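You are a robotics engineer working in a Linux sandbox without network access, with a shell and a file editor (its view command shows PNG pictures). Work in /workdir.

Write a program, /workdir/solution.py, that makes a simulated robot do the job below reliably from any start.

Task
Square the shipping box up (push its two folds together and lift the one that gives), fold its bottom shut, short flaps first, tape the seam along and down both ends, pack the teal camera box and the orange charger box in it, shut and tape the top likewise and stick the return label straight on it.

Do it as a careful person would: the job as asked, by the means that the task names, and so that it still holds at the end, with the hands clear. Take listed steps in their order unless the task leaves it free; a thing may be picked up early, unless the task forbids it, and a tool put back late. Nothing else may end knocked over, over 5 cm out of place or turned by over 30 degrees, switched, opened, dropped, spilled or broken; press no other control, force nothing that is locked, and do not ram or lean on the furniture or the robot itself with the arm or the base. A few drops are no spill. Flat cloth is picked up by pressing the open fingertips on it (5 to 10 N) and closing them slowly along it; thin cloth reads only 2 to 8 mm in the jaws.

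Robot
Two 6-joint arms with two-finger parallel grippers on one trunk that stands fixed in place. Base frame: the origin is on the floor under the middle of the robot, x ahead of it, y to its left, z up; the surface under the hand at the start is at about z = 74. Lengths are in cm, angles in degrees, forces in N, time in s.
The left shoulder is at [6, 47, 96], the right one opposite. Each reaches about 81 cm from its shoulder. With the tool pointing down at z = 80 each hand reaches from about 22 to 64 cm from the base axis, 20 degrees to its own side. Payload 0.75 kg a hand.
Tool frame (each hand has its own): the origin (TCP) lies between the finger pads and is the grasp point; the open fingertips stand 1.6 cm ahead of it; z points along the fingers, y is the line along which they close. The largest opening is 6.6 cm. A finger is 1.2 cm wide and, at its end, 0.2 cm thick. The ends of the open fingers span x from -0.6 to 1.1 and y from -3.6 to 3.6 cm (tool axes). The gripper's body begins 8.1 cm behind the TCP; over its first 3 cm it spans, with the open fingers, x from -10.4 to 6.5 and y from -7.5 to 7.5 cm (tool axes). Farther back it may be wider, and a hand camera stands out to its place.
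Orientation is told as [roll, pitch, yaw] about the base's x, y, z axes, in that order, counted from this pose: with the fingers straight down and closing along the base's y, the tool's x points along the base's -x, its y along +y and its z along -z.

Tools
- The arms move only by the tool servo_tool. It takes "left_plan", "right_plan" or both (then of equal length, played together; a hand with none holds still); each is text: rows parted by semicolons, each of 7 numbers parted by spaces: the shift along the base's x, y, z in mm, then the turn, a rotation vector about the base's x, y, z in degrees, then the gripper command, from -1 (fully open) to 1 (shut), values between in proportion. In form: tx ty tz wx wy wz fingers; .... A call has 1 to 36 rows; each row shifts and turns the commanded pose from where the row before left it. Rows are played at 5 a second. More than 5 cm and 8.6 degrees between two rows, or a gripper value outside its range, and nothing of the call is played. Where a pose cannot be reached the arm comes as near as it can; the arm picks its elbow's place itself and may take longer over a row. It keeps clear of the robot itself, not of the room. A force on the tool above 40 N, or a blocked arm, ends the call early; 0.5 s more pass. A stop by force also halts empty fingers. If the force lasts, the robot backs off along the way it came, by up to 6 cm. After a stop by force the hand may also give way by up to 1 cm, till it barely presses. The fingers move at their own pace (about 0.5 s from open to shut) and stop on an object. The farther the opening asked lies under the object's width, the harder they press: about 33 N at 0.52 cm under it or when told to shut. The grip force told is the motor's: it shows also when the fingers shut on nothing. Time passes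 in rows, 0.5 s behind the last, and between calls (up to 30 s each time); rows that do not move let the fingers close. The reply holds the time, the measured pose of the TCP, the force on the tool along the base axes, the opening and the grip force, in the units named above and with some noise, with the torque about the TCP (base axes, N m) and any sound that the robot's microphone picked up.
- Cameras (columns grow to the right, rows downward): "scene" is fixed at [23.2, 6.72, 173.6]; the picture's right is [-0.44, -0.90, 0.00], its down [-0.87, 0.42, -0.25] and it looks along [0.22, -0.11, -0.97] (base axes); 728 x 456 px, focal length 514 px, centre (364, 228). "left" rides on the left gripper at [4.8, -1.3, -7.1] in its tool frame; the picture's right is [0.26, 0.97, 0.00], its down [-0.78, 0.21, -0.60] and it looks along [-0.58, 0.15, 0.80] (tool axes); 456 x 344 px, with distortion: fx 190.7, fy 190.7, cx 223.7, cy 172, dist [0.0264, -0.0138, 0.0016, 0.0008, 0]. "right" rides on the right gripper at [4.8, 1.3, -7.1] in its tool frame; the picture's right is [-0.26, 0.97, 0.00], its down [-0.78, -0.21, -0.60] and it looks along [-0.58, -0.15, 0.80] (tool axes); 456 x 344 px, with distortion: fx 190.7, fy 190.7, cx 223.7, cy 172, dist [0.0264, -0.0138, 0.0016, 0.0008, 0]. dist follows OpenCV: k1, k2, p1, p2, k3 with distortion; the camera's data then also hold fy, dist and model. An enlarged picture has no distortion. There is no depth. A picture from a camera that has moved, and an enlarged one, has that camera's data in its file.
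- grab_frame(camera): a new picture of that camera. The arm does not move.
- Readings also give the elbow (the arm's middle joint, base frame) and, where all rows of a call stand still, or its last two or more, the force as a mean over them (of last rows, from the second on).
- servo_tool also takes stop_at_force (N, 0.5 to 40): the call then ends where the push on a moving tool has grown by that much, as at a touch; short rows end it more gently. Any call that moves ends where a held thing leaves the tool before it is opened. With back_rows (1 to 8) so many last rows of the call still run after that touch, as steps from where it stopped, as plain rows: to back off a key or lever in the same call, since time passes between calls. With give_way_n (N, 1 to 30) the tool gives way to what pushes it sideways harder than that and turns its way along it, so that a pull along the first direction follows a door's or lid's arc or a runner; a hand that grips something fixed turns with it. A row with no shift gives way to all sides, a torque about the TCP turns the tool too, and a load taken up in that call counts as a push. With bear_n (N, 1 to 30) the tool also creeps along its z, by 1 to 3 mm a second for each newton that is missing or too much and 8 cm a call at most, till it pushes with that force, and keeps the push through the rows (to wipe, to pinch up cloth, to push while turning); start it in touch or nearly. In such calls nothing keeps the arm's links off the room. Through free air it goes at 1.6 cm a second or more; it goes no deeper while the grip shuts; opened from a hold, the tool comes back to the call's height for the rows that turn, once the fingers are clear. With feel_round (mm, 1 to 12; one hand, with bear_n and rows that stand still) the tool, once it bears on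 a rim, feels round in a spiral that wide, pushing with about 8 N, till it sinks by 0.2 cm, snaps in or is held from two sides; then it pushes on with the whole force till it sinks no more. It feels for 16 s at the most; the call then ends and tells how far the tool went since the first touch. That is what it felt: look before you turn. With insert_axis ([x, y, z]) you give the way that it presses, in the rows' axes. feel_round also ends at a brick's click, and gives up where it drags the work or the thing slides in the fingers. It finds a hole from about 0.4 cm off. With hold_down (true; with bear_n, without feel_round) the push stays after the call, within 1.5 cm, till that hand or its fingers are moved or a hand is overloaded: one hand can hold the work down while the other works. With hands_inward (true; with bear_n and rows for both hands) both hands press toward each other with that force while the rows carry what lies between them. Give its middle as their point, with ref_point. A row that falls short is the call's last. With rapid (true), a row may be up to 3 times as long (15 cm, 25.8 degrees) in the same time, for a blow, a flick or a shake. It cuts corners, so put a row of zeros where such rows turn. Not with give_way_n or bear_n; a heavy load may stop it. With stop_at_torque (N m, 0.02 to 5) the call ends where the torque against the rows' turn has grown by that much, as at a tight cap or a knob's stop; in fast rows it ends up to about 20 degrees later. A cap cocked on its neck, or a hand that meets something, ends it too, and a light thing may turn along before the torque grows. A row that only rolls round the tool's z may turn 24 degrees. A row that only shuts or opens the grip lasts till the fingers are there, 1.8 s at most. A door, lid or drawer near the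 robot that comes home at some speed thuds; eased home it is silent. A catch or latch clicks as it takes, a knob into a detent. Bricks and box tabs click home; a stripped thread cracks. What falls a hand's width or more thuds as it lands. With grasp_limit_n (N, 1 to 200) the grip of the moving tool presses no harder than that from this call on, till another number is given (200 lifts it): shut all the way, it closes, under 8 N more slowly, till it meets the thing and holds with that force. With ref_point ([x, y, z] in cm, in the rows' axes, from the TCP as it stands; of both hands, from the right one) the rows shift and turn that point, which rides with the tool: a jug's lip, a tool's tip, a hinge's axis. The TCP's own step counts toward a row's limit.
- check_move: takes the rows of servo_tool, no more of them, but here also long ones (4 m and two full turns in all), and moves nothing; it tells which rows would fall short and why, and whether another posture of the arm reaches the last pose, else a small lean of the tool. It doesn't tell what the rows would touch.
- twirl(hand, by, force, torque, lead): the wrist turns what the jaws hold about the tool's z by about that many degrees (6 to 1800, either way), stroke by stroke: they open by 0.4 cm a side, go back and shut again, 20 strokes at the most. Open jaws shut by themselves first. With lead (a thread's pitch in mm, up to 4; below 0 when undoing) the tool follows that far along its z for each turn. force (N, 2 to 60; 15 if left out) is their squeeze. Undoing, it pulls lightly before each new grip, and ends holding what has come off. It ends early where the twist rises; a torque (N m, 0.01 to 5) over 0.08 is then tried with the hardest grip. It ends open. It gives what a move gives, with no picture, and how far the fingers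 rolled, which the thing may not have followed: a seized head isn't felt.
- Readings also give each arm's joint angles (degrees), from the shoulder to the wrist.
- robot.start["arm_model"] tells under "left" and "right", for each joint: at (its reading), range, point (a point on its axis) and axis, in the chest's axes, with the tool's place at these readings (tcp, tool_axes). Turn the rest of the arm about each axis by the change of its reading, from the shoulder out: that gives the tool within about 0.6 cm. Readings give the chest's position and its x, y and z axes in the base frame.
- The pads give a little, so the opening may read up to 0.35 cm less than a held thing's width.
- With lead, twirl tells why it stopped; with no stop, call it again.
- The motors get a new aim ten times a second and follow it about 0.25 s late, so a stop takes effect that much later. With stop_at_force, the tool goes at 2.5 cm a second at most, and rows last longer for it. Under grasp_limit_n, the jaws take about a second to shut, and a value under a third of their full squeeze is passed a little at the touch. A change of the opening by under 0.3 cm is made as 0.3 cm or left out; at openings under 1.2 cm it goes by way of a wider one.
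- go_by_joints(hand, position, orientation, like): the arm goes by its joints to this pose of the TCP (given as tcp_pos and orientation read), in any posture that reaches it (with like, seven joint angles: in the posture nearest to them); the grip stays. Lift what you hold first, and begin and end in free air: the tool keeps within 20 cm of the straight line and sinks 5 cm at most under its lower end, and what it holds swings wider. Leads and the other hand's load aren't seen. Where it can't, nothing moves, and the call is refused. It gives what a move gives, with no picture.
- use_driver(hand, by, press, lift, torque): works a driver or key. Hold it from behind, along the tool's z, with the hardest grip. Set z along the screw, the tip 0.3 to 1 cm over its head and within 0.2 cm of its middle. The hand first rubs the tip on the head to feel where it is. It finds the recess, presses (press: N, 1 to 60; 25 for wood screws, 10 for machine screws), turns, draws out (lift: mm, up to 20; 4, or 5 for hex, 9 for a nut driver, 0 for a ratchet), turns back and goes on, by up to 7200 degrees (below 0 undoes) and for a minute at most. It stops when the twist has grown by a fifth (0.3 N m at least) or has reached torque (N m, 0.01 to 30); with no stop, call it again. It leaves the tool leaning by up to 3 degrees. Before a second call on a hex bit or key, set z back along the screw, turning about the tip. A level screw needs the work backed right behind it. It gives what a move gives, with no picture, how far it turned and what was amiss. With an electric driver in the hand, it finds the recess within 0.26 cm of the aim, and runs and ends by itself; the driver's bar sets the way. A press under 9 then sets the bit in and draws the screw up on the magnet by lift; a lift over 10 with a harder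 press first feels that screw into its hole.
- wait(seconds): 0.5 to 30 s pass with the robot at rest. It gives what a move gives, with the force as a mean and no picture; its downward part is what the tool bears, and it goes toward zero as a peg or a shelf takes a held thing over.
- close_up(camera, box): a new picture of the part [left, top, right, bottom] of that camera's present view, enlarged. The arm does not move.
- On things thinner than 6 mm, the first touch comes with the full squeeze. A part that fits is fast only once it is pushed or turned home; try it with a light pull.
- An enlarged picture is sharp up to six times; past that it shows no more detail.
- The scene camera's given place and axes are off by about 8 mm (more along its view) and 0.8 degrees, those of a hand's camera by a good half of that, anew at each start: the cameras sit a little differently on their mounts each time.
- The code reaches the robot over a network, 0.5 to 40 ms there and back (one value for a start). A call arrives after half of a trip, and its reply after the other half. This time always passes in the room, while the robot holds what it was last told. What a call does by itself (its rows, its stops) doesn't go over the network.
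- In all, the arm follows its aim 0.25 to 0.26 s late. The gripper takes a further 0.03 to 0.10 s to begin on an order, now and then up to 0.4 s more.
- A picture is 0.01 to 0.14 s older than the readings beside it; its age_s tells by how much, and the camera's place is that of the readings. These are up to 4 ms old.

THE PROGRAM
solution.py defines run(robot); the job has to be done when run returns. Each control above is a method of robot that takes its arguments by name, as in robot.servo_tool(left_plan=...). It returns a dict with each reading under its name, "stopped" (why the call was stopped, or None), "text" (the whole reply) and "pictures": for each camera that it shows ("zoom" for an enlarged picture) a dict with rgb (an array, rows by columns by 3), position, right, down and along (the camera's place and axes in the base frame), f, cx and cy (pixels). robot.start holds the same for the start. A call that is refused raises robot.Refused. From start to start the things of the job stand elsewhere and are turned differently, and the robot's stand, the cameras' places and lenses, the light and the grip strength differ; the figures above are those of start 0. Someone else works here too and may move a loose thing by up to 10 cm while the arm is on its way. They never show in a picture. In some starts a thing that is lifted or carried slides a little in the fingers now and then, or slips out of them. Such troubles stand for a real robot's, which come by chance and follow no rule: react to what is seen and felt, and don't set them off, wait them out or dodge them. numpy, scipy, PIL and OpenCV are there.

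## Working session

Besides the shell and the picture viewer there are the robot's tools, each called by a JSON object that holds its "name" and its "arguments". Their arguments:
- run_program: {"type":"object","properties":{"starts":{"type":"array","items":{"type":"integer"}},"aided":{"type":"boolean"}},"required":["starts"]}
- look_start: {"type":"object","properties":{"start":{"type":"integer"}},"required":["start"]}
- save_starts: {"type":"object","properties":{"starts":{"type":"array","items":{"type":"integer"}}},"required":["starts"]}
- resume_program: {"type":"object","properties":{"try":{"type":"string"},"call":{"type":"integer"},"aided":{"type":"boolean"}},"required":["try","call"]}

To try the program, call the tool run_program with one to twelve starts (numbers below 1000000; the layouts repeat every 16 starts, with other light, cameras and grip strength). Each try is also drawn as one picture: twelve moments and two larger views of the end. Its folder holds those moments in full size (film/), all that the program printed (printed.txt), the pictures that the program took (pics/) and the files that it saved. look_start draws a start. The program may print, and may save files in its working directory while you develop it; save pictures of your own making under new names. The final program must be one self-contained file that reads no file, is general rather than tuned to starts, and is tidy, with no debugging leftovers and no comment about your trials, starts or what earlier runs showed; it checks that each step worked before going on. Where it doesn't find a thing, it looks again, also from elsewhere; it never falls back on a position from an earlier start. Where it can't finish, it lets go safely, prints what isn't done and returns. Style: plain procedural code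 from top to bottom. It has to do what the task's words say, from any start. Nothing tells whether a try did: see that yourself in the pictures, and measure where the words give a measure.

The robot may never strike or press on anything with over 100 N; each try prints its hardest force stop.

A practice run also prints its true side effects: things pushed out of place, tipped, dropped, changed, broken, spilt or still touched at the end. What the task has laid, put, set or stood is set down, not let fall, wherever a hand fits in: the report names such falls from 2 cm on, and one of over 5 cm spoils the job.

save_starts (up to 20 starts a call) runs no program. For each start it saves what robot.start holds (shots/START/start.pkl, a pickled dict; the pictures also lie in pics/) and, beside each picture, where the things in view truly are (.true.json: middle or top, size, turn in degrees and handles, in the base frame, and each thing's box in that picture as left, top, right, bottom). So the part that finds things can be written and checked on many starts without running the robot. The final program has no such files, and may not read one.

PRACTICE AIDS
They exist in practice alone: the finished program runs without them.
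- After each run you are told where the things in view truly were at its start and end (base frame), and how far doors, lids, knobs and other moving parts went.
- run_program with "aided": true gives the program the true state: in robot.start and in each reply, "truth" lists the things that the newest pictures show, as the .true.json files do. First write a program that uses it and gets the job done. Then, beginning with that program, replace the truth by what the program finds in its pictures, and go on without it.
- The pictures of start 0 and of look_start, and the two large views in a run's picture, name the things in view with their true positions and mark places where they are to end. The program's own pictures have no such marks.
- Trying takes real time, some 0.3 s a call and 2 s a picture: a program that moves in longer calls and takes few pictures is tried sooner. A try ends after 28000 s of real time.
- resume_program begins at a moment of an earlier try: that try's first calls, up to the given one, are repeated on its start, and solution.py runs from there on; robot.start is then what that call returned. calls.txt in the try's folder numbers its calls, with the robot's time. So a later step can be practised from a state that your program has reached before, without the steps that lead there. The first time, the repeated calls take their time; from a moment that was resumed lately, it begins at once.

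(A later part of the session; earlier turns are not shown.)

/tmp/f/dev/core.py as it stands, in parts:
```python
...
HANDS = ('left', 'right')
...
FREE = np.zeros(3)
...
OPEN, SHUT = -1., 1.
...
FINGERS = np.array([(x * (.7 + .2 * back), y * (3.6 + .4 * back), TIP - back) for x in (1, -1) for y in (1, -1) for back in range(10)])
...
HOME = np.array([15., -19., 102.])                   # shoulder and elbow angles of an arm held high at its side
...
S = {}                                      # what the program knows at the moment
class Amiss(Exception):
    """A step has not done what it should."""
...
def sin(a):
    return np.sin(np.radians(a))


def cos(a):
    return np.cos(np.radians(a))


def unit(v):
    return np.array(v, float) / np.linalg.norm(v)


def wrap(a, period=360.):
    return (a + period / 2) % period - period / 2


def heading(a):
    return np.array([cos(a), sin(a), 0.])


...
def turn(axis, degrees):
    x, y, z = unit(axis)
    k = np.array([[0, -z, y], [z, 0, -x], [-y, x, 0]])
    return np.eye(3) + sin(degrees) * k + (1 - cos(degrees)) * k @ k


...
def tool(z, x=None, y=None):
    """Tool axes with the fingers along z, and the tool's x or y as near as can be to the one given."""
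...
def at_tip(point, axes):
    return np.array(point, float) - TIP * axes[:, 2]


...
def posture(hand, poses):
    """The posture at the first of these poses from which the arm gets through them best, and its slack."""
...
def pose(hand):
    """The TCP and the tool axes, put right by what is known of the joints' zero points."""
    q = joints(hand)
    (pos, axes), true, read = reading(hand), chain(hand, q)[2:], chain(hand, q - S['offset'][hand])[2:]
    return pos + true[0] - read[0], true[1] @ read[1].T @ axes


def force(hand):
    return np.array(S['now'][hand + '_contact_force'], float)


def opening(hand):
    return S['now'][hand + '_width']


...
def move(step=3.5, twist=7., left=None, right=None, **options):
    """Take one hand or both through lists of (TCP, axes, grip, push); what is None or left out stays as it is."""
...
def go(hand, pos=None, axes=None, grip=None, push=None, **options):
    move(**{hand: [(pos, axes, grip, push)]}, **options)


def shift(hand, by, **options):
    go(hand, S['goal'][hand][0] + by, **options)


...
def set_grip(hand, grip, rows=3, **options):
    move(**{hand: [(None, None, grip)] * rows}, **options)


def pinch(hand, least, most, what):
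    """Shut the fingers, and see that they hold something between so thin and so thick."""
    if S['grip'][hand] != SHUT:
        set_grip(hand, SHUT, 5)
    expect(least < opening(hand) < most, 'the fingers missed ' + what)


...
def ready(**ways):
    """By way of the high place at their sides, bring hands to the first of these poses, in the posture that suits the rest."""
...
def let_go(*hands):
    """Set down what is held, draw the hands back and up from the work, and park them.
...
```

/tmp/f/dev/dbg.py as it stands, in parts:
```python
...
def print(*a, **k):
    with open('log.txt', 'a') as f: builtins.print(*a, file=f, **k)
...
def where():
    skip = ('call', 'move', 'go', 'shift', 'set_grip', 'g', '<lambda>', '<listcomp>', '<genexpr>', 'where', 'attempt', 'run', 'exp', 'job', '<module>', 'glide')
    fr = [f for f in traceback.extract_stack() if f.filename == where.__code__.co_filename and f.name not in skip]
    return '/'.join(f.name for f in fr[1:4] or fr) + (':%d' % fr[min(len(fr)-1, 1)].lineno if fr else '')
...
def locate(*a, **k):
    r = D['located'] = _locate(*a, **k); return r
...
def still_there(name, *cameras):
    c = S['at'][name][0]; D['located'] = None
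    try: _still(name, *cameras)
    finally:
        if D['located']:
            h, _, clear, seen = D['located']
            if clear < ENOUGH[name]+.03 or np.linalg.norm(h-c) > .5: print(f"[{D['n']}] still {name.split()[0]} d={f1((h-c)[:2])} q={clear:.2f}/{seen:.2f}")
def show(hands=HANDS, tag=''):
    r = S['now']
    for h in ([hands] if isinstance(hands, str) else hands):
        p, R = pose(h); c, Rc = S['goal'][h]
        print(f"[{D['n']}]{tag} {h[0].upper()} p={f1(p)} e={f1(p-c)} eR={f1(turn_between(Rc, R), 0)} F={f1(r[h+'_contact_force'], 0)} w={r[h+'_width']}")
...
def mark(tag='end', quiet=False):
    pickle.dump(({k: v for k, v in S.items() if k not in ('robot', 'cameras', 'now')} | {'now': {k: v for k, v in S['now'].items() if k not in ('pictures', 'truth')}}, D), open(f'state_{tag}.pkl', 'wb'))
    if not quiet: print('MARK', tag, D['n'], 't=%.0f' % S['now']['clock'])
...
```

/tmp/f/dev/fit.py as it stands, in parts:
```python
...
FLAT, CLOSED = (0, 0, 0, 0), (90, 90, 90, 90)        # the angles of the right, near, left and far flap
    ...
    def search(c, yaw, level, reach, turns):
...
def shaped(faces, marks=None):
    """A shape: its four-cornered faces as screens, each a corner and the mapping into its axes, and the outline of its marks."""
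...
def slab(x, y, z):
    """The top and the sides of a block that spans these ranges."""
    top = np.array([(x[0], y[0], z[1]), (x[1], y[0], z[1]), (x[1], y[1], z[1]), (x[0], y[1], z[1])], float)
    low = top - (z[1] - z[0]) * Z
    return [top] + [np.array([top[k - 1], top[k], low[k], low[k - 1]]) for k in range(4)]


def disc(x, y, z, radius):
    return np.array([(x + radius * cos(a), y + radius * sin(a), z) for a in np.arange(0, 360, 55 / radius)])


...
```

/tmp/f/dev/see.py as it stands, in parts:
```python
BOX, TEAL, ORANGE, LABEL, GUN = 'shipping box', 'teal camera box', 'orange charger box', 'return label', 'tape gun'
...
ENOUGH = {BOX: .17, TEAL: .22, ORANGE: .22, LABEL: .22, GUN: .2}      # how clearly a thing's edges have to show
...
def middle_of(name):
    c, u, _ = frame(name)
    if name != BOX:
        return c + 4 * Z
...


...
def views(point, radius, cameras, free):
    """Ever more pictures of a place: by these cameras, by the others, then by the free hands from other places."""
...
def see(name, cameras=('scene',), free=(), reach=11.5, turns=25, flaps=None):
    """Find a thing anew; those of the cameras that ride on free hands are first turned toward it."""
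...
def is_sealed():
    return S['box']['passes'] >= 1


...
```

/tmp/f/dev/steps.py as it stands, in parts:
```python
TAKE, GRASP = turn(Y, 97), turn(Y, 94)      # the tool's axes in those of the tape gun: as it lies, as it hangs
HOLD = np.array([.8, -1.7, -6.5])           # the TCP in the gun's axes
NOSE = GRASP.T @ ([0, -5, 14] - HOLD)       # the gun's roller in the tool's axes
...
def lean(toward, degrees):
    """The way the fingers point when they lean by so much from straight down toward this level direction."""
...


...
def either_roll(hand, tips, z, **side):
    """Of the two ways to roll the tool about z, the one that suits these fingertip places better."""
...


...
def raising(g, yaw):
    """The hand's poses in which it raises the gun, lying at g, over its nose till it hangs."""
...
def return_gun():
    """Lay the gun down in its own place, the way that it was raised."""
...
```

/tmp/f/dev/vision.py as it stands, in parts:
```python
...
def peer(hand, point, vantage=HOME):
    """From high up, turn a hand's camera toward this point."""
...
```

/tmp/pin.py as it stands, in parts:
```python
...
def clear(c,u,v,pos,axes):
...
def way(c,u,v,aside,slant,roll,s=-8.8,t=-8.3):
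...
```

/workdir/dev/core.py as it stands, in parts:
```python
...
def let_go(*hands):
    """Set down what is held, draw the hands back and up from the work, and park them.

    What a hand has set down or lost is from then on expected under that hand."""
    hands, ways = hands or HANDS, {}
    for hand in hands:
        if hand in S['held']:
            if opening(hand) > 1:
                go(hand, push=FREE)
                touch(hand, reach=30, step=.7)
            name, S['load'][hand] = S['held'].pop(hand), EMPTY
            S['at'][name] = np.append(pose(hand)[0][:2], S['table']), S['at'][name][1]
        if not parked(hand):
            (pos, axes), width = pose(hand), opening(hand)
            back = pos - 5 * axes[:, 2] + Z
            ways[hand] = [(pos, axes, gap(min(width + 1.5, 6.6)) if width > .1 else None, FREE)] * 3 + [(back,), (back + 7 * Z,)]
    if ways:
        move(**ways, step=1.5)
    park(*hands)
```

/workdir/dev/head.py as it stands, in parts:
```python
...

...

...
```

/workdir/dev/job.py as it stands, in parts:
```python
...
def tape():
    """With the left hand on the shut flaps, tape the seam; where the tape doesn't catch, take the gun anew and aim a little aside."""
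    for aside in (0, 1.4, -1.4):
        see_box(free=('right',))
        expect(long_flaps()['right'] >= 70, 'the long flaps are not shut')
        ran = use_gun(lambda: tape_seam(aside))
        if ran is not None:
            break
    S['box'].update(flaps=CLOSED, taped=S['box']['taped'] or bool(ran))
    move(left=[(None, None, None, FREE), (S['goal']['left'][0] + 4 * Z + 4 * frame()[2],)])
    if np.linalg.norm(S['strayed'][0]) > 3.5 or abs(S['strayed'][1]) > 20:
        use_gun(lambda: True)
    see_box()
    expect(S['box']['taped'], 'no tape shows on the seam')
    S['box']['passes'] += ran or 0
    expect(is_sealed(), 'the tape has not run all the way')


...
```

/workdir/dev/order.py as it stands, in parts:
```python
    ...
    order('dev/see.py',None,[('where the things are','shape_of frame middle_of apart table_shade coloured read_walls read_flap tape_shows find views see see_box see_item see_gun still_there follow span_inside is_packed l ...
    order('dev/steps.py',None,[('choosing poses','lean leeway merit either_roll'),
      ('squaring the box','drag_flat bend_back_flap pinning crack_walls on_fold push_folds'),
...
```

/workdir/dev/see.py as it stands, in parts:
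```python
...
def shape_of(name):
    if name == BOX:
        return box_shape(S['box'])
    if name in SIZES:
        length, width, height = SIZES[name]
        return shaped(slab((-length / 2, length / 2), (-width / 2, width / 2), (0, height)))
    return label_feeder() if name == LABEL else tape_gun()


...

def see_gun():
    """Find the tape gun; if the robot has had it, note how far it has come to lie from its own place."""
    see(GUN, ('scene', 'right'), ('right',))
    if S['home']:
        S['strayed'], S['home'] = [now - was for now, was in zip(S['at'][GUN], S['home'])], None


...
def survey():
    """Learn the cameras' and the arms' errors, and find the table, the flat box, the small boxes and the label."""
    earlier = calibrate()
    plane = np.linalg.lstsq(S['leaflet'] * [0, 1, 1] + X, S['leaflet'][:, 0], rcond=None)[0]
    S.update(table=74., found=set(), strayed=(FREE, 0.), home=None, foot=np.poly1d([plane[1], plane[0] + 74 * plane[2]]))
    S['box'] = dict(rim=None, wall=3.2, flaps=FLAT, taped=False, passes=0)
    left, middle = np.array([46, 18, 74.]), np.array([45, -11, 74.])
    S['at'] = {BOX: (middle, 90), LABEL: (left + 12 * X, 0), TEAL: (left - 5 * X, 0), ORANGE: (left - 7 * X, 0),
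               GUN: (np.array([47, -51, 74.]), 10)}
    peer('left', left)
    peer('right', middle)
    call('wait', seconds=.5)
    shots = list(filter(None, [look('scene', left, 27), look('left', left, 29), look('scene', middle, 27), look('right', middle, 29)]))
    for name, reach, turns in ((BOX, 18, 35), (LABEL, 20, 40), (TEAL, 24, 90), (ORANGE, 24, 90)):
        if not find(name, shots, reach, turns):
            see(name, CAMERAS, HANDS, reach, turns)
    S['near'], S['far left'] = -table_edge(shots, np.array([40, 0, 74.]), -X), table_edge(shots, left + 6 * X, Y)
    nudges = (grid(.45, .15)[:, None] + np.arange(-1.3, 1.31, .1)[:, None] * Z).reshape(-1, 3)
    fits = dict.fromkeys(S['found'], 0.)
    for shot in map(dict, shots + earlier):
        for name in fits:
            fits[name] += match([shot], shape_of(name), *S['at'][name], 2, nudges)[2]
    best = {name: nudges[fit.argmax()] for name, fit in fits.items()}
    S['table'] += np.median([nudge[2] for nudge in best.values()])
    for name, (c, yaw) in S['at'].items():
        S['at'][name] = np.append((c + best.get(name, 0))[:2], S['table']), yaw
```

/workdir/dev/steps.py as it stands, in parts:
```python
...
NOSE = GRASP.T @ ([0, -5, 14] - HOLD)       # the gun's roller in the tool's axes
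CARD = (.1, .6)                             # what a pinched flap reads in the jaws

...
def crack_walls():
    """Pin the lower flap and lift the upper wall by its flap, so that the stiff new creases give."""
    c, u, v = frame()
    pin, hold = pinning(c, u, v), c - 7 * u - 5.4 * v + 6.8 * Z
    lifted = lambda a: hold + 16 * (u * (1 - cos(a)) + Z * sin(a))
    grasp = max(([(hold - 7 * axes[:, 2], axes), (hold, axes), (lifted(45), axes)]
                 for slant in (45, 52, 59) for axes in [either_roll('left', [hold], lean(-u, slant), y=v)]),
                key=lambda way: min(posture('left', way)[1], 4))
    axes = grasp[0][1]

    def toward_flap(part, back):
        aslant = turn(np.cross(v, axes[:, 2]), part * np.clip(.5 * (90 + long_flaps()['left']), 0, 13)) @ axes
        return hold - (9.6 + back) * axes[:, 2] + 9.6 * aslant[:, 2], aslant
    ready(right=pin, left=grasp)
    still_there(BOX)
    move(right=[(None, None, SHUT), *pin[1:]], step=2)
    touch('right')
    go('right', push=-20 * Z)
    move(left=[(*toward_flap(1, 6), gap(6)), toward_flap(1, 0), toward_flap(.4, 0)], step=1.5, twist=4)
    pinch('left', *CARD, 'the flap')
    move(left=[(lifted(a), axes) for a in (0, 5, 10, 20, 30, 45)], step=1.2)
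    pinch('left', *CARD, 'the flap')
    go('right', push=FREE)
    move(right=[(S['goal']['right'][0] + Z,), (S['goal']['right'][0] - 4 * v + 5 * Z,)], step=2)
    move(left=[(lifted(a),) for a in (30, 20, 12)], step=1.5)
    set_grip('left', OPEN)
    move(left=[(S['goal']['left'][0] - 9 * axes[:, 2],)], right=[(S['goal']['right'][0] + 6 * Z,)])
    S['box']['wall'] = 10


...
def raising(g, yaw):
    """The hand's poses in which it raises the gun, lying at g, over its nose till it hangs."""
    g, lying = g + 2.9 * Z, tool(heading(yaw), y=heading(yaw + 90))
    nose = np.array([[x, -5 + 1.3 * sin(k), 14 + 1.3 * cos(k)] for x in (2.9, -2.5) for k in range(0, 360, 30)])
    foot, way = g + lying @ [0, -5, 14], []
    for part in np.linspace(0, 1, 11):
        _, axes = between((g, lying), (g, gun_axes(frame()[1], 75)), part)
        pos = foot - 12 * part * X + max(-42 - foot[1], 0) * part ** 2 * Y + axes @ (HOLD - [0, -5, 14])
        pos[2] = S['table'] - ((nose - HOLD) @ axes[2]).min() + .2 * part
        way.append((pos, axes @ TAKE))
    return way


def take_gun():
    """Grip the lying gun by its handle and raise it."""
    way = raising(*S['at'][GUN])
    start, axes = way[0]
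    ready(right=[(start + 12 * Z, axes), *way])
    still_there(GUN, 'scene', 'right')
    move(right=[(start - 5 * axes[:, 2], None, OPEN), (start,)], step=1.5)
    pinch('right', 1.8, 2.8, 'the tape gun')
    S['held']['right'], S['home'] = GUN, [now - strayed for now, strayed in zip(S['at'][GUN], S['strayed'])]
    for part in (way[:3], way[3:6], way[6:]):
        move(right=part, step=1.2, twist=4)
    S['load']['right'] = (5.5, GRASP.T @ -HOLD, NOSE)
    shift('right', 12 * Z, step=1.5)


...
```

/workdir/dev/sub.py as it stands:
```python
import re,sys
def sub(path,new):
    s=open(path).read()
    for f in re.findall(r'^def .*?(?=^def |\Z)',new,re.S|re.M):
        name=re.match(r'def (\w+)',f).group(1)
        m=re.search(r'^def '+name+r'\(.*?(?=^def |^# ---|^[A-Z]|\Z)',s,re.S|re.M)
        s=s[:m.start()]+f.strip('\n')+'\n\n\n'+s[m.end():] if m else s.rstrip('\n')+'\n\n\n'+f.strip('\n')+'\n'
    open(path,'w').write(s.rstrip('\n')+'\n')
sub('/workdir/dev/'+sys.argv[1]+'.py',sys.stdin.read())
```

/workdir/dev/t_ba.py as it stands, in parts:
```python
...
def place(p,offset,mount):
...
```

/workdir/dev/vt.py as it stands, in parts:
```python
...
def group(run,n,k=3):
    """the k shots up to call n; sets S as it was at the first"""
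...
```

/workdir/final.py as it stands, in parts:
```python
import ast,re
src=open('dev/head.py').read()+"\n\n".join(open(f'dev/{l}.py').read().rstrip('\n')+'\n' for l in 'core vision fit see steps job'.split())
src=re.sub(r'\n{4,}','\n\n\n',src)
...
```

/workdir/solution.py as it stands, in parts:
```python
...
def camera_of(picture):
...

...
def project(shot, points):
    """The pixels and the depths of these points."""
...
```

```bash
cd /workdir && cat > /tmp/pin2.py <<'E'
exec(open('/tmp/pin.py').read().split("for place,yaw in")[0])
def solid():
    P=[(x,y,z) for x in np.arange(-10.4,6.6,1) for y in np.arange(-7.5,7.6,1) for z in (-8.1,-9.6,-11.1) if abs(x)<=2.5 or abs(y)<=2.6]
    P+=[(x,y,z) for x in (-3,0,3) for y in (-3,0,3) for z in np.arange(-20,-11,1.5)]
    return np.vstack([P,FINGERS*[1,.4,1]])
B=solid()
from scipy.spatial import cKDTree
def hands(c,u,v,pos,axes):
    hold=c-7*u-5.4*v+6.8*Z; out=[]
    for slant in (45,52,59):
        la=either_roll('left',[hold],lean(-u,slant),y=v)
        L=np.vstack([hold+16*(u*(1-cos(a))+Z*sin(a))+B@la.T for a in range(0,46,5)]+[hold-k*la[:,2]+B@la.T for k in (3,6)])
        out.append(cKDTree(L).query(pos+B@axes.T)[0].min())
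    return out
c=np.array([38.1,-9.6,74.]);u=heading(104);v=heading(14)
for s_,a,sl,r in ((-8.8,.3,42,0),(-8.8,.6,42,0),(-8.8,.6,36,0),(-8.8,1,46,0),(-8.8,.3,29,0),(-8.8,.6,42,40),(-8.8,.6,38,40),(-8.8,.6,42,25),(-8.8,.6,38,25),(-8.8,.3,36,30),(-8.8,1,38,-40),(-8.8,1,42,-40),(-8.8,.6,34,-40),(-8.8,.6,38,-40),(-8.8,.6,38,-25),(-8.8,1,38,-55),(-8.8,1,42,40),(-8.8,1,42,60),(-8.8,.8,40,50)):
    w=way(c,u,v,a,sl,r,s_); ax=w[-1][1]
    sk=[posture('right',way(np.array([*p,74.]),heading(y),heading(y-90),a,sl,r,s_))[1] for p,y in (((37.7,-9.6),104),((39.5,-11),96),((40.7,-11.8),90),((40.9,-12.2),84),((43.5,-3),96),((47,-3),90))]
    print(s_,a,sl,r,'clear',np.array(clear(c,u,v,*w[-1])),'hands',np.array(hands(c,u,v,*w[-1])),'x',np.array([u,v,Z])@ax[:,0],'slack',np.array(sk).round())
E
time python3 /tmp/pin2.py | tail -19
```

```text
-8.8 0.3 42 0 clear [0.52 3.19 2.42] hands [1.25 1.19 1.19] x [-0.98  0.13 -0.15] slack [ -6.  -7.  -7. -11.  15.  23.]
-8.8 0.6 42 0 clear [-0.6   2.11  2.48] hands [1.66 1.74 1.92] x [-0.94  0.21 -0.27] slack [-0. -3. -4. -9. 20. 19.]
-8.8 0.6 36 0 clear [-0.64  1.1   3.77] hands [0.59 0.65 0.97] x [-0.95  0.16 -0.26] slack [-24.  -1.   3.  -1.  19.  28.]
-8.8 1 46 0 clear [-1.82  1.18  1.89] hands [2.62 2.54 2.5 ] x [-0.86  0.3  -0.41] slack [ 4. -0. -2. -8. 24. 24.]
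-8.8 0.3 29 0 clear [0.95 0.65 5.12] hands [0.16 0.16 0.17] x [-0.99  0.07 -0.12] slack [ 5.  4.  5.  3. 25. 36.]
-8.8 0.6 42 40 clear [1.06 2.21 2.4 ] hands [0.7  1.21 1.32] x [-0.72 -0.35 -0.6 ] slack [ 5.  6.  8.  5. 22. 29.]
-8.8 0.6 38 40 clear [1.38 1.6  3.05] hands [0.31 0.29 0.34] x [-0.73 -0.4  -0.56] slack [-40.   8.  13.  11.  21.  28.]
-8.8 0.6 42 25 clear [1.62 2.13 2.77] hands [1.04 1.44 1.76] x [-0.85 -0.14 -0.51] slack [ 1.  1.  1. -2. 21. 29.]
-8.8 0.6 38 25 clear [1.56 1.43 3.37] hands [0.44 0.92 1.24] x [-0.86 -0.19 -0.47] slack [-40.   6.   6.   3.  21.  28.]
-8.8 0.3 36 30 clear [2.53 2.01 3.89] hands [0.13 0.23 0.35] x [-0.85 -0.33 -0.41] slack [ 3.  5.  7.  5. 20. 34.]
-8.8 1 38 -40 clear [-0.04  1.66  3.39] hands [2.16 2.02 1.92] x [-0.69  0.72  0.02] slack [  7. -39. -30.   2.  30. -14.]
-8.8 1 42 -40 clear [-0.39  2.39  2.52] hands [2.64 2.7  2.64] x [-0.67  0.74  0.04] slack [  3.   5.   6.   4.  27. -18.]
-8.8 0.6 34 -40 clear [1.33 1.94 4.1 ] hands [1.24 1.25 1.09] x [-0.73  0.67  0.13] slack [-33.   3.   6.   2.  21.  30.]
-8.8 0.6 38 -40 clear [1.02 2.76 3.26] hands [2.   1.98 1.87] x [-0.73  0.67  0.16] slack [-40.  -1.   2.  -3.  20.  28.]
-8.8 0.6 38 -25 clear [-0.    1.91  3.42] hands [2.1  2.05 1.96] x [-0.86  0.51 -0.  ] slack [-40.   2.  -1.  -2.  21.  28.]
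-8.8 1 38 -55 clear [0.22 1.68 3.27] hands [2.04 2.13 2.07] x [-0.52  0.84  0.18] slack [ -1. -39. -30.  -5.  21. -14.]
-8.8 1 42 40 clear [-0.37  0.72  2.29] hands [1.49 1.36 1.28] x [-0.67 -0.35 -0.65] slack [ 14.  14.  14.  10.  34. -18.]
-8.8 1 42 60 clear [-2.33 -0.39  2.52] hands [1.4  1.36 1.3 ] x [-0.44 -0.6  -0.66] slack [ 16.  16.  17.  14.  38. -18.]
-8.8 0.8 40 50 clear [-0.61  0.81  2.64] hands [0.96 0.88 0.86] x [-0.59 -0.5  -0.64] slack [-15. -23.   5.  14.  -2.  16.]
real	0m1.041s
user	0m1.205s
sys	0m0.023s
```

```bash
cd /workdir && cat > /tmp/g1.py <<'E'
import json,numpy as np,cv2,glob
exec(open('/workdir/solution.py').read())
def load(n,run='125_start211'):
    j=json.load(open(f'runs/{run}/pics/{n}_zoom.json')); rgb=cv2.imread(f'runs/{run}/pics/{n}_zoom.png')[...,::-1].copy()
    eye,axes=camera_of(j); return dict(camera='scene' if eye[2]>150 else 'right',rgb=rgb,eye=eye,axes=axes,f=j['f'],middle=np.array([j['cx'],j['cy']])-.5,scale=j['f']/np.linalg.norm(eye-[50,-40,77]))
if __name__=='__main__':
    ims=[]
    for n in (694,698,699,703,704,737,738,741,742,746,747):
        s=load(n); print(n,s['eye'],s['rgb'].shape)
    g=np.array([54.2,-37.6,79.4]); u=heading(141); l=heading(231)
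    for n in (698,703,699,704,738,742):
        s=load(n); X_,Y_=np.meshgrid(np.arange(-22,22,.1),np.arange(11,-11,-.1)); P=g+X_[...,None]*u+Y_[...,None]*l
        px=project(s,P)[0].astype(np.float32); im=cv2.remap(s['rgb'],px[...,0],px[...,1],cv2.INTER_LINEAR)
        for k in range(20,440,50): im[::4,k]=255
        for k in range(10,220,50): im[k,::4]=255
        ims.append(im)
    cv2.imwrite('pics/m.png',np.vstack([np.hstack(ims[:3]),np.hstack(ims[3:])])[...,::-1])
E
python3 /tmp/g1.py; grep -n "def match" -A32 dev/fit.py; grep -n "TOLERANCES =" dev/fit.py; grep -n "def outline" -A22 dev/fit.py
```

```text
694 [ 11.99  21.   173.26] (456, 728, 3)
698 [ 11.99  21.   173.26] (456, 728, 3)
699 [ 32.77 -33.04 120.43] (347, 456, 3)
703 [ 11.99  21.   173.26] (456, 728, 3)
704 [ 22.14 -28.25 120.97] (347, 456, 3)
737 [ 11.99  21.   173.26] (456, 728, 3)
738 [ 38.54 -43.3  119.18] (347, 456, 3)
741 [ 11.99  21.   173.26] (456, 728, 3)
742 [ 38.54 -43.29 119.19] (347, 456, 3)
746 [ 11.99  21.   173.26] (456, 728, 3)
747 [ 31.86 -32.99 124.66] (347, 456, 3)
81:def match(shots, shape, c, yaw, level, shifts=np.zeros((1, 3))):
82-    """How well a shape at c with this yaw meets the pictures' edges at each shift: the mean, the part in view and the sum."""
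83-    screens, points, ways = shape
84-    m, score, seen, count = turn(Z, yaw), 0., 0., 1e-9
85-    for shot in shots:
86-        prepare(shot)
87-        free = in_sight(points, screens, (shot['eye'] - c) @ m)
88-        here = c + points[free] @ m.T
89-        run = project(shot, here + .1 * ways[free] @ m.T)[0] - project(shot, here)[0]
90-        slopes = np.round(np.arctan2(run[:, 1], run[:, 0]) * SLOPES / np.pi).astype(int) % SLOPES
91-        weights = np.minimum(np.linalg.norm(run, axis=1) * 10 / shot['scale'], 1)
92-        y, x = pixels_of(shot, here + shifts[:, None])
93-        usable = ~shot['covered'][y, x] * weights
94-        score, seen, count = score + (shot['edges'][level, slopes, y, x] * usable).sum(1), seen + usable.sum(1), count + weights.sum()
95-    return score / (.75 * seen + .25 * count), seen / count, score - .05 * seen
96-
97-
98-def without(shot, shape, c, yaw):
99-    """The picture with the edges of this shape covered up."""
100-    screens, points, _ = shape
101-    m, known = turn(Z, yaw), np.zeros(shot['covered'].shape, np.uint8)
102-    for pixel in project(shot, c + points[in_sight(points, screens, (shot['eye'] - c) @ m)] @ m.T)[0]:
103-        cv2.circle(known, tuple(map(int, np.clip(pixel, -99, 9999))), round(.55 * shot['scale']), 1, -1)
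104-    return dict(shot, covered=shot['covered'] | (known > 0))
105-
106-
107-def grid(reach, step):
108-    ticks = np.arange(-round(reach / step), round(reach / step) + 1) * step
109-    return np.array([(x, y, 0) for x in ticks for y in ticks if math.hypot(x, y) < reach + step / 2])
110-
111-
112-def locate(shots, shape, c, yaw, reach, turns, allowed=None):
113-    """Where a shape stands, within reach of c and so many degrees of yaw: (c, yaw, how clearly it shows, the part in view)."""
1:TOLERANCES = (.8, .35, .12)                 # how far from its place an edge still counts, from coarse to fine
60:def outline(faces):
61-    """Points along the rims of these flat faces, each with the way that its rim runs."""
62-    starts = np.concatenate(faces)
63-    runs = np.concatenate([np.roll(face, -1, 0) for face in faces]) - starts
64-    lengths = np.linalg.norm(runs, axis=1)
65-    counts = np.maximum(np.round(lengths / .9), 1).astype(int)
66-    rim = np.repeat(np.arange(len(runs)), counts)
67-    points = starts[rim] + runs[rim] * np.concatenate([(np.arange(count) + .5) / count for count in counts])[:, None]
68-    once = np.unique(np.round(points, 1), axis=0, return_index=True)[1]
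69-    return points[once], (runs / lengths[:, None])[rim[once]]
70-
71-
72-def in_sight(points, screens, eye):
73-    """Which points none of the screens hides from this eye."""
74-    corners, into = screens
75-    here, there = (points - corners) @ into, (eye - corners) @ into
76-    behind = here[..., 2] * np.sign(there[..., 2]) < -.1
77-    crossing = here + (there - here) * (here[..., 2:] / (here[..., 2:] - there[..., 2:] + 1e-9))
78-    return ~(behind & (np.abs(crossing[..., 0] - .5) < .505) & (np.abs(crossing[..., 1] - .5) < .505)).any(0)
79-
80-
81-def match(shots, shape, c, yaw, level, shifts=np.zeros((1, 3))):
82-    """How well a shape at c with this yaw meets the pictures' edges at each shift: the mean, the part in view and the sum."""
```

View /workdir/pics/m.png

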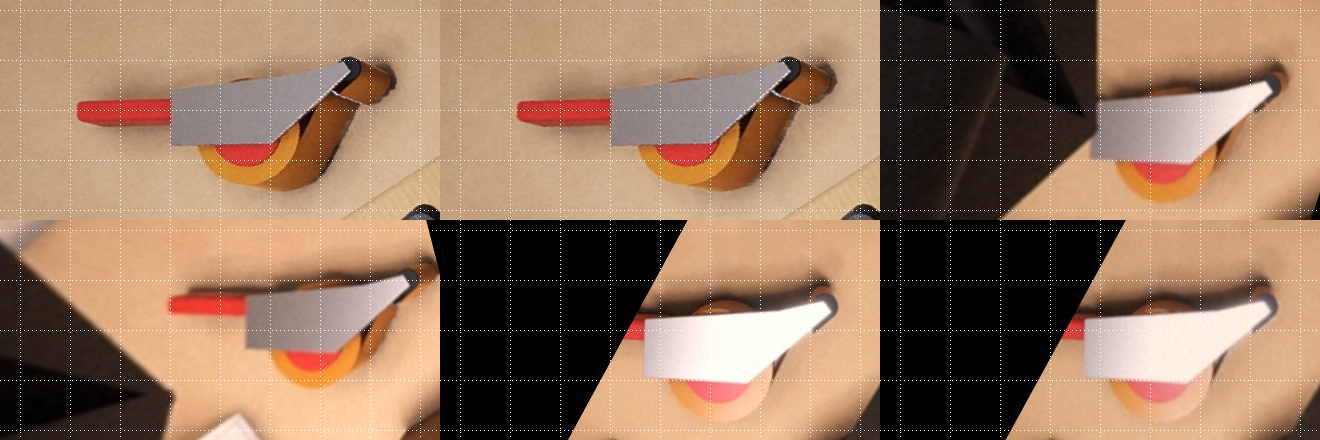

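```bash
cd /workdir && python3 dev/sub.py fit <<'E'
def tape_gun(side):
    """The gun as it lies with its nose toward x: roll up (side 1), or turned over with its side plate up (side -1)."""
    roll, nose = disc(3.7, 1.1 * side, 5.4, 5.4), disc(14.1, -4.9 * side, 5.6, 1.2)
    if side > 0:
        return shaped([], [roll, nose, disc(3.7, 1.1, 5.5, 3.7), slab((-15.2, -2), (-3.2, -.2), (0, 3))[0]])
    plate = np.array([(x, y, 5.7) for x, y in ((-3.9, 3.8), (-4.2, -1.8), (5.7, -2.2), (14.1, 4.7), (13.4, 5.6), (8.1, 4.4))])
    return shaped(slab((-4, 9), (-2, 4), (0, 5.7))[:1], [roll, nose, plate, slab((-14.8, -4), (.8, 3), (0, 4.1))[0]])
E
python3 dev/sub.py see <<'E'
def see_box(free=HANDS):
    """Find the box and, till it is sealed, how its walls and flaps stand; a flap that a hand holds down is taken to be shut."""
    flaps = (2,) if not S['box']['rim'] else (0, 2, 1, 3) if free == HANDS else () if S['box']['taped'] else (0,)
    return see(BOX, ('scene', *free), free, flaps=() if is_sealed() else flaps)


def see_gun():
    """Find the tape gun; if the robot has had it, note how far it has come to lie from its own place."""
    if S['home'] and GUN not in S['found']:
        seek_gun()
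    see(GUN, ('scene', 'right'), ('right',))
    if S['home']:
        (c, yaw), (home, home_yaw) = S['at'][GUN], S['home']
        S['strayed'], S['home'] = (c - home, wrap(yaw - home_yaw)), None
E
python3 dev/sub.py steps <<'E'
def pinning(c, u, v):
    """The poses in which the right fingertips come down on the lower long flap of the flat box.

    The hand leans back out of the upper flap's way; where the robot's base leaves no room for that, it leans aside and is
    rolled so that its camera clears the rising short flap."""
    pin = c - 8.8 * u - 8.3 * v
    ways = [[(at_tip(pin + off, axes), axes) for off in (13 * Z - 2.5 * v, 5 * Z - 2.2 * v, 1.6 * Z, .4 * Z)]
            for aside, slant, roll in ((.3, 42, 0), (.6, 42, 0), (.8, 43, 35), (1, 42, 35), (1, 42, -40), (.3, 29, 0))
            for axes in [tool(lean(unit(v + aside * u), slant), x=-u) @ turn(Z, roll)]]
    return max(ways, key=lambda way: min(posture('right', way)[1], 3))[:3]


def take_gun():
    """Grip the lying gun by its handle and raise it."""
    way = raising(*S['at'][GUN])
    start, axes = way[0]
    set_grip('right', OPEN, 1, grasp_limit_n=200)
    ready(right=[(start + 12 * Z, axes), *way])
    still_there(GUN, 'scene', 'right')
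    move(right=[(start - 5 * axes[:, 2],), (start,)], step=1.5)
    grip_gun()
    for part in (way[:3], way[3:6], way[6:]):
        move(right=part, step=1.2, twist=4)
    S['load']['right'] = (5.5, GRASP.T @ -HOLD, NOSE)
    shift('right', 12 * Z, step=1.5)


def use_gun(work):
    """Take the tape gun, do this work with it, and lay it back in its place; gives what the work gives, or 0."""
    for _ in range(5):
        see_gun()
        if S['gun side'] < 0 or abs(S['strayed'][1]) > 45:
            turn_gun()
            continue
        done = 0
        try:
            take_gun()
            done = work()
        except Amiss as trouble:
            print('Trouble:', trouble)
        if S['home'] and opening('right') > 1:
            return_gun()
        else:
            let_go('right')
        if S['home']:
            see_gun()
            return done
    raise Amiss('the tape gun cannot be taken')
E
python3 - <<'E'
def rep(old,new):
    n=0
    for f in ['dev/%s.py'%k for k in 'core vision fit see steps job'.split()]:
        s=open(f).read()
        if old in s:
            n+=s.count(old); open(f,'w').write(s.replace(old,new))
    assert n==1,(n,old)
rep("else tape_gun()","else tape_gun(S['gun side'])")
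rep("""    S['box'] = dict(rim=None, wall=3.2, flaps=FLAT, taped=False, passes=0)
""","""    S['box'], S['gun side'] = dict(rim=None, wall=3.2, flaps=FLAT, taped=False, passes=0), 1
""")
rep("""def see_gun():""",'''def seek_gun():
    """Look all around for a tape gun that has left the hand: it may lie any way round, and on either side."""
    peer('right', middle_of(GUN))
    for shots in views(middle_of(GUN), 32, ('scene', 'right'), ('right',)):
        fits = {side: locate(shots, tape_gun(side), *S['at'][GUN], 24, 180) for side in (1, -1)}
        side = max(fits, key=lambda side: fits[side][2])
        if fits[side][2] > ENOUGH[GUN] + .04:
            S['at'][GUN], S['gun side'] = fits[side][:2], side
            return


def see_gun():''')
rep("""            S['at'][name] = np.append(pose(hand)[0][:2], S['table']), S['at'][name][1]
""","""            S['at'][name] = np.append(pose(hand)[0][:2], S['table']), S['at'][name][1]
            S['found'].discard(name)
""")
rep("""CARD = (.1, .6) ""","""ROLLER = np.array([[x, -5 + 1.3 * sin(k), 14 + 1.3 * cos(k)] for x in (2.9, -2.5) for k in range(0, 360, 30)])
CARD = (.1, .6) """)
rep("""    nose = np.array([[x, -5 + 1.3 * sin(k), 14 + 1.3 * cos(k)] for x in (2.9, -2.5) for k in range(0, 360, 30)])
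""","")
rep("((nose - HOLD) @ axes[2])","((ROLLER - HOLD) @ axes[2])")
rep("""def take_gun():""",'''def pivoting(g, yaw, side):
    """The way of a spot near the handle's end while the gun, lying at g, is stood on its nose; at first the nose is drawn in."""
    along, spot, way = heading(yaw), np.array([.6, -1.7, -11]), []
    for a in range(0, 91, 10):
        axes = tool(along * cos(a) - Z * sin(a), y=side * heading(yaw + 90))
        way.append(g + (14 - 10 * min(a / 35, 1)) * along + axes @ (spot - 14 * Z))
        way[-1][2] = S['table'] - ((ROLLER - spot) @ axes[2]).min()
    return way


def grip_gun():
    pinch('right', 1.8, 2.8, 'the tape gun')
    S['held']['right'], S['home'] = GUN, [now - strayed for now, strayed in zip(S['at'][GUN], S['strayed'])]


def turn_gun():
    """Lay a fallen gun right: let it pivot in a light grip till it stands on its nose, spin it, and lay it down in its place."""
    (g, yaw), side = S['at'][GUN], S['gun side']
    home, home_yaw = g - S['strayed'][0], yaw - S['strayed'][1]
    up, down = pivoting(g, yaw, side), pivoting(home, home_yaw, 1)[::-1]
    spin = wrap(home_yaw - yaw + 90 - 90 * side)

    def way(axes, spin):
        turning = [(up[-1] + (down[0] - up[-1]) * k / 6 + 1.5 * Z, turn(Z, spin * k / 6) @ axes) for k in range(7)]
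        return [(pos, axes) for pos in (up[0] + 12 * Z, *up)] + turning + [(pos, turning[-1][1]) for pos in down]
    poses = max((way(tool(lean(heading(yaw), slant), y=roll * heading(yaw + 90)), by)
                 for slant in (0, 15, -15) for roll in (1, -1) for by in (spin, spin - math.copysign(360, spin))),
                key=lambda poses: min(posture('right', poses)[1], 8))
    set_grip('right', OPEN, 1, grasp_limit_n=10)
    ready(right=poses)
    still_there(GUN, 'scene', 'right')
    move(right=poses[1:2], step=1.2)
    grip_gun()
    move(right=poses[2:18], step=1.2, twist=6)
    move(right=[(*place, None, -3 * Z) for place in poses[18:-1]] + [(*poses[-1], None, FREE)], step=1.)
    set_grip('right', OPEN, grasp_limit_n=200)
    S['at'][S['held'].pop('right')] = home, home_yaw
    S['found'].discard(GUN)
    shift('right', 12 * Z)


def take_gun():''')
rep("""    if np.linalg.norm(S['strayed'][0]) > 3.5 or abs(S['strayed'][1]) > 20:""","""    if np.linalg.norm(S['strayed'][0]) > 3.5 or abs(S['strayed'][1]) > 20 or S['gun side'] < 0:""")
rep("""    move(left=[(lifted(a), axes) for a in (0, 5, 10, 20, 30, 45)], step=1.2)
    pinch('left', *CARD, 'the flap')
""","""    move(left=[(lifted(a), axes) for a in (0, 5, 10, 20, 30)], step=1.2)
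    for a in (35, 40, 45):
        if np.linalg.norm(force('left')) < 30:
            go('left', lifted(a), step=.7)
    pinch('left', *CARD, 'the flap')
""")
E
sed -i 's/^c=np.array(\[38.1.*/&/; s/for s_,a,sl,r in (.*/for s_,a,sl,r in ((-8.8,.7,43,35),(-8.8,.8,43,35),(-8.8,.8,43,30),(-8.8,.9,42,35),(-8.8,1,42,35),(-8.8,.8,44,40)):/' /tmp/pin2.py; python3 final.py; python3 /tmp/pin2.py | tail -6
cat > /tmp/g2.py <<'E'
import time
exec(open('/tmp/g1.py').read().split("if __name__")[0])
import pickle
S.update(pickle.load(open('runs/124_start19/state_tape1.pkl','rb'))[0])
def prep(s): s['arms']={h:(np.append(HOME,(0,90,0))+[60,0,0,0,0,0],6.6) for h in HANDS}; return s
for n in (698,703,737,746,672,681):
    s=prep(load(n)); s['camera']='scene'; t=time.time()
    print(n,[(side,*(np.round(x,2) for x in locate([s],tape_gun(side),np.array([45,-40,74.]),10,24,180))) for side in (1,-1)],time.time()-t)
E
python3 /tmp/g2.py
```

```text
lines 2128 unused [] twice set()
imports unused []
-8.8 0.7 43 35 clear [1.15 1.89 2.27] hands [1.3  1.52 1.86] x [-0.75 -0.26 -0.6 ] slack [ 5.  5.  5.  2. 16. 24.]
-8.8 0.8 43 35 clear [0.77 1.5  2.21] hands [1.39 1.72 1.79] x [-0.74 -0.26 -0.62] slack [ 7.  7.  7.  4.  7. 18.]
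-8.8 0.8 43 30 clear [1.38 1.5  2.3 ] hands [1.57 1.91 2.21] x [-0.78 -0.19 -0.59] slack [ 5.  5.  5.  1.  7. 18.]
-8.8 0.9 42 35 clear [0.51 1.   2.34] hands [1.34 1.43 1.41] x [-0.73 -0.27 -0.62] slack [ 10.  10.  10.   7. -26.   5.]
-8.8 1 42 35 clear [0.21 0.66 2.31] hands [1.39 1.3  1.24] x [-0.72 -0.28 -0.63] slack [ 12.  12.  12.   8.  31. -18.]
-8.8 0.8 44 40 clear [0.09 1.69 1.99] hands [1.6  1.73 1.68] x [-0.69 -0.31 -0.65] slack [ 8.  8.  8.  5. 14. 19.]
698 [(1, array([ 29.  , -56.12,  74.  ]), np.float64(-89.06), np.float64(0.21), np.float64(0.28)), (-1, array([ 55.71, -37.  ,  74.  ]), np.float64(143.13), np.float64(0.46), np.float64(1.0))] 3.2820184230804443
703 [(1, array([ 29.  , -56.24,  74.  ]), np.float64(-88.35), np.float64(0.2), np.float64(0.27)), (-1, array([ 55.71, -37.  ,  74.  ]), np.float64(143.13), np.float64(0.45), np.float64(1.0))] 3.3329639434814453
737 [(1, array([ 56.29, -36.85,  74.  ]), np.float64(123.96), np.float64(0.19), np.float64(1.0)), (-1, array([ 55.56, -37.  ,  74.  ]), np.float64(143.13), np.float64(0.45), np.float64(1.0))] 3.4237492084503174
746 [(1, array([ 28.71, -56.12,  74.  ]), np.float64(-90.49), np.float64(0.2), np.float64(0.28)), (-1, array([ 55.71, -37.  ,  74.  ]), np.float64(143.13), np.float64(0.46), np.float64(1.0))] 3.3483829498291016
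672 [(1, array([ 52.56, -44.15,  74.  ]), np.float64(12.14), np.float64(0.41), np.float64(0.91)), (-1, array([ 24.  , -31.41,  74.  ]), np.float64(-94.01), np.float64(0.2), np.float64(0.66))] 3.31015682220459
681 [(1, array([ 52.56, -44.15,  74.  ]), np.float64(12.14), np.float64(0.41), np.float64(1.0)), (-1, array([ 54., -39.,  74.]), np.float64(-42.2), np.float64(0.18), np.float64(1.0))] 3.411891222000122
```

```bash
cd /workdir && sed -i 's/if fits\[side\]\[2\] > ENOUGH\[GUN\] + .04:/if fits[side][2] > ENOUGH[GUN] + .08:/' dev/see.py && python3 - <<'E'
import re
s=open('dev/steps.py').read()
f=re.search(r'def turn_gun\(\):.*?\n\n\ndef ',s,re.S).group(0)[:-4]
f=f.replace('def turn_gun():','def misplace(home, home_yaw, to_side):').replace("    home, home_yaw = g - S['strayed'][0], yaw - S['strayed'][1]\n","").replace("pivoting(home, home_yaw, 1)","pivoting(home, home_yaw, to_side)").replace("+ 90 - 90 * side","+ 90 * to_side - 90 * side")
open('dev/gx.py','w').write(f+'''
_move = move
def move(**k):
    _move(**k)
    if 'turn_gun' in where() or 'misplace' in where() or 'take_gun' in where(): show('right')
def exp(robot):
    if START >= 200: return job('survey', 'square_up', retry=2)
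    job('survey', 'survey', 2)
    x, y, yaw, side = {3: (52, -44, 141, -1), 9: (44, -53, -60, -1), 5: (46, -52, 100, 1)}[START]
    see_gun()
    misplace(np.array([x, y, S['table']]), yaw, side)
    S['at'][GUN] = np.array([45, -42, S['table']]), 10
    mark('wrong')
    print('use', use_gun(lambda: True), S['strayed'], S['gun side'])
    mark('end'); let_go()
''')
E
python3 build.py dev/gx.py
```

```text
(no output)
```

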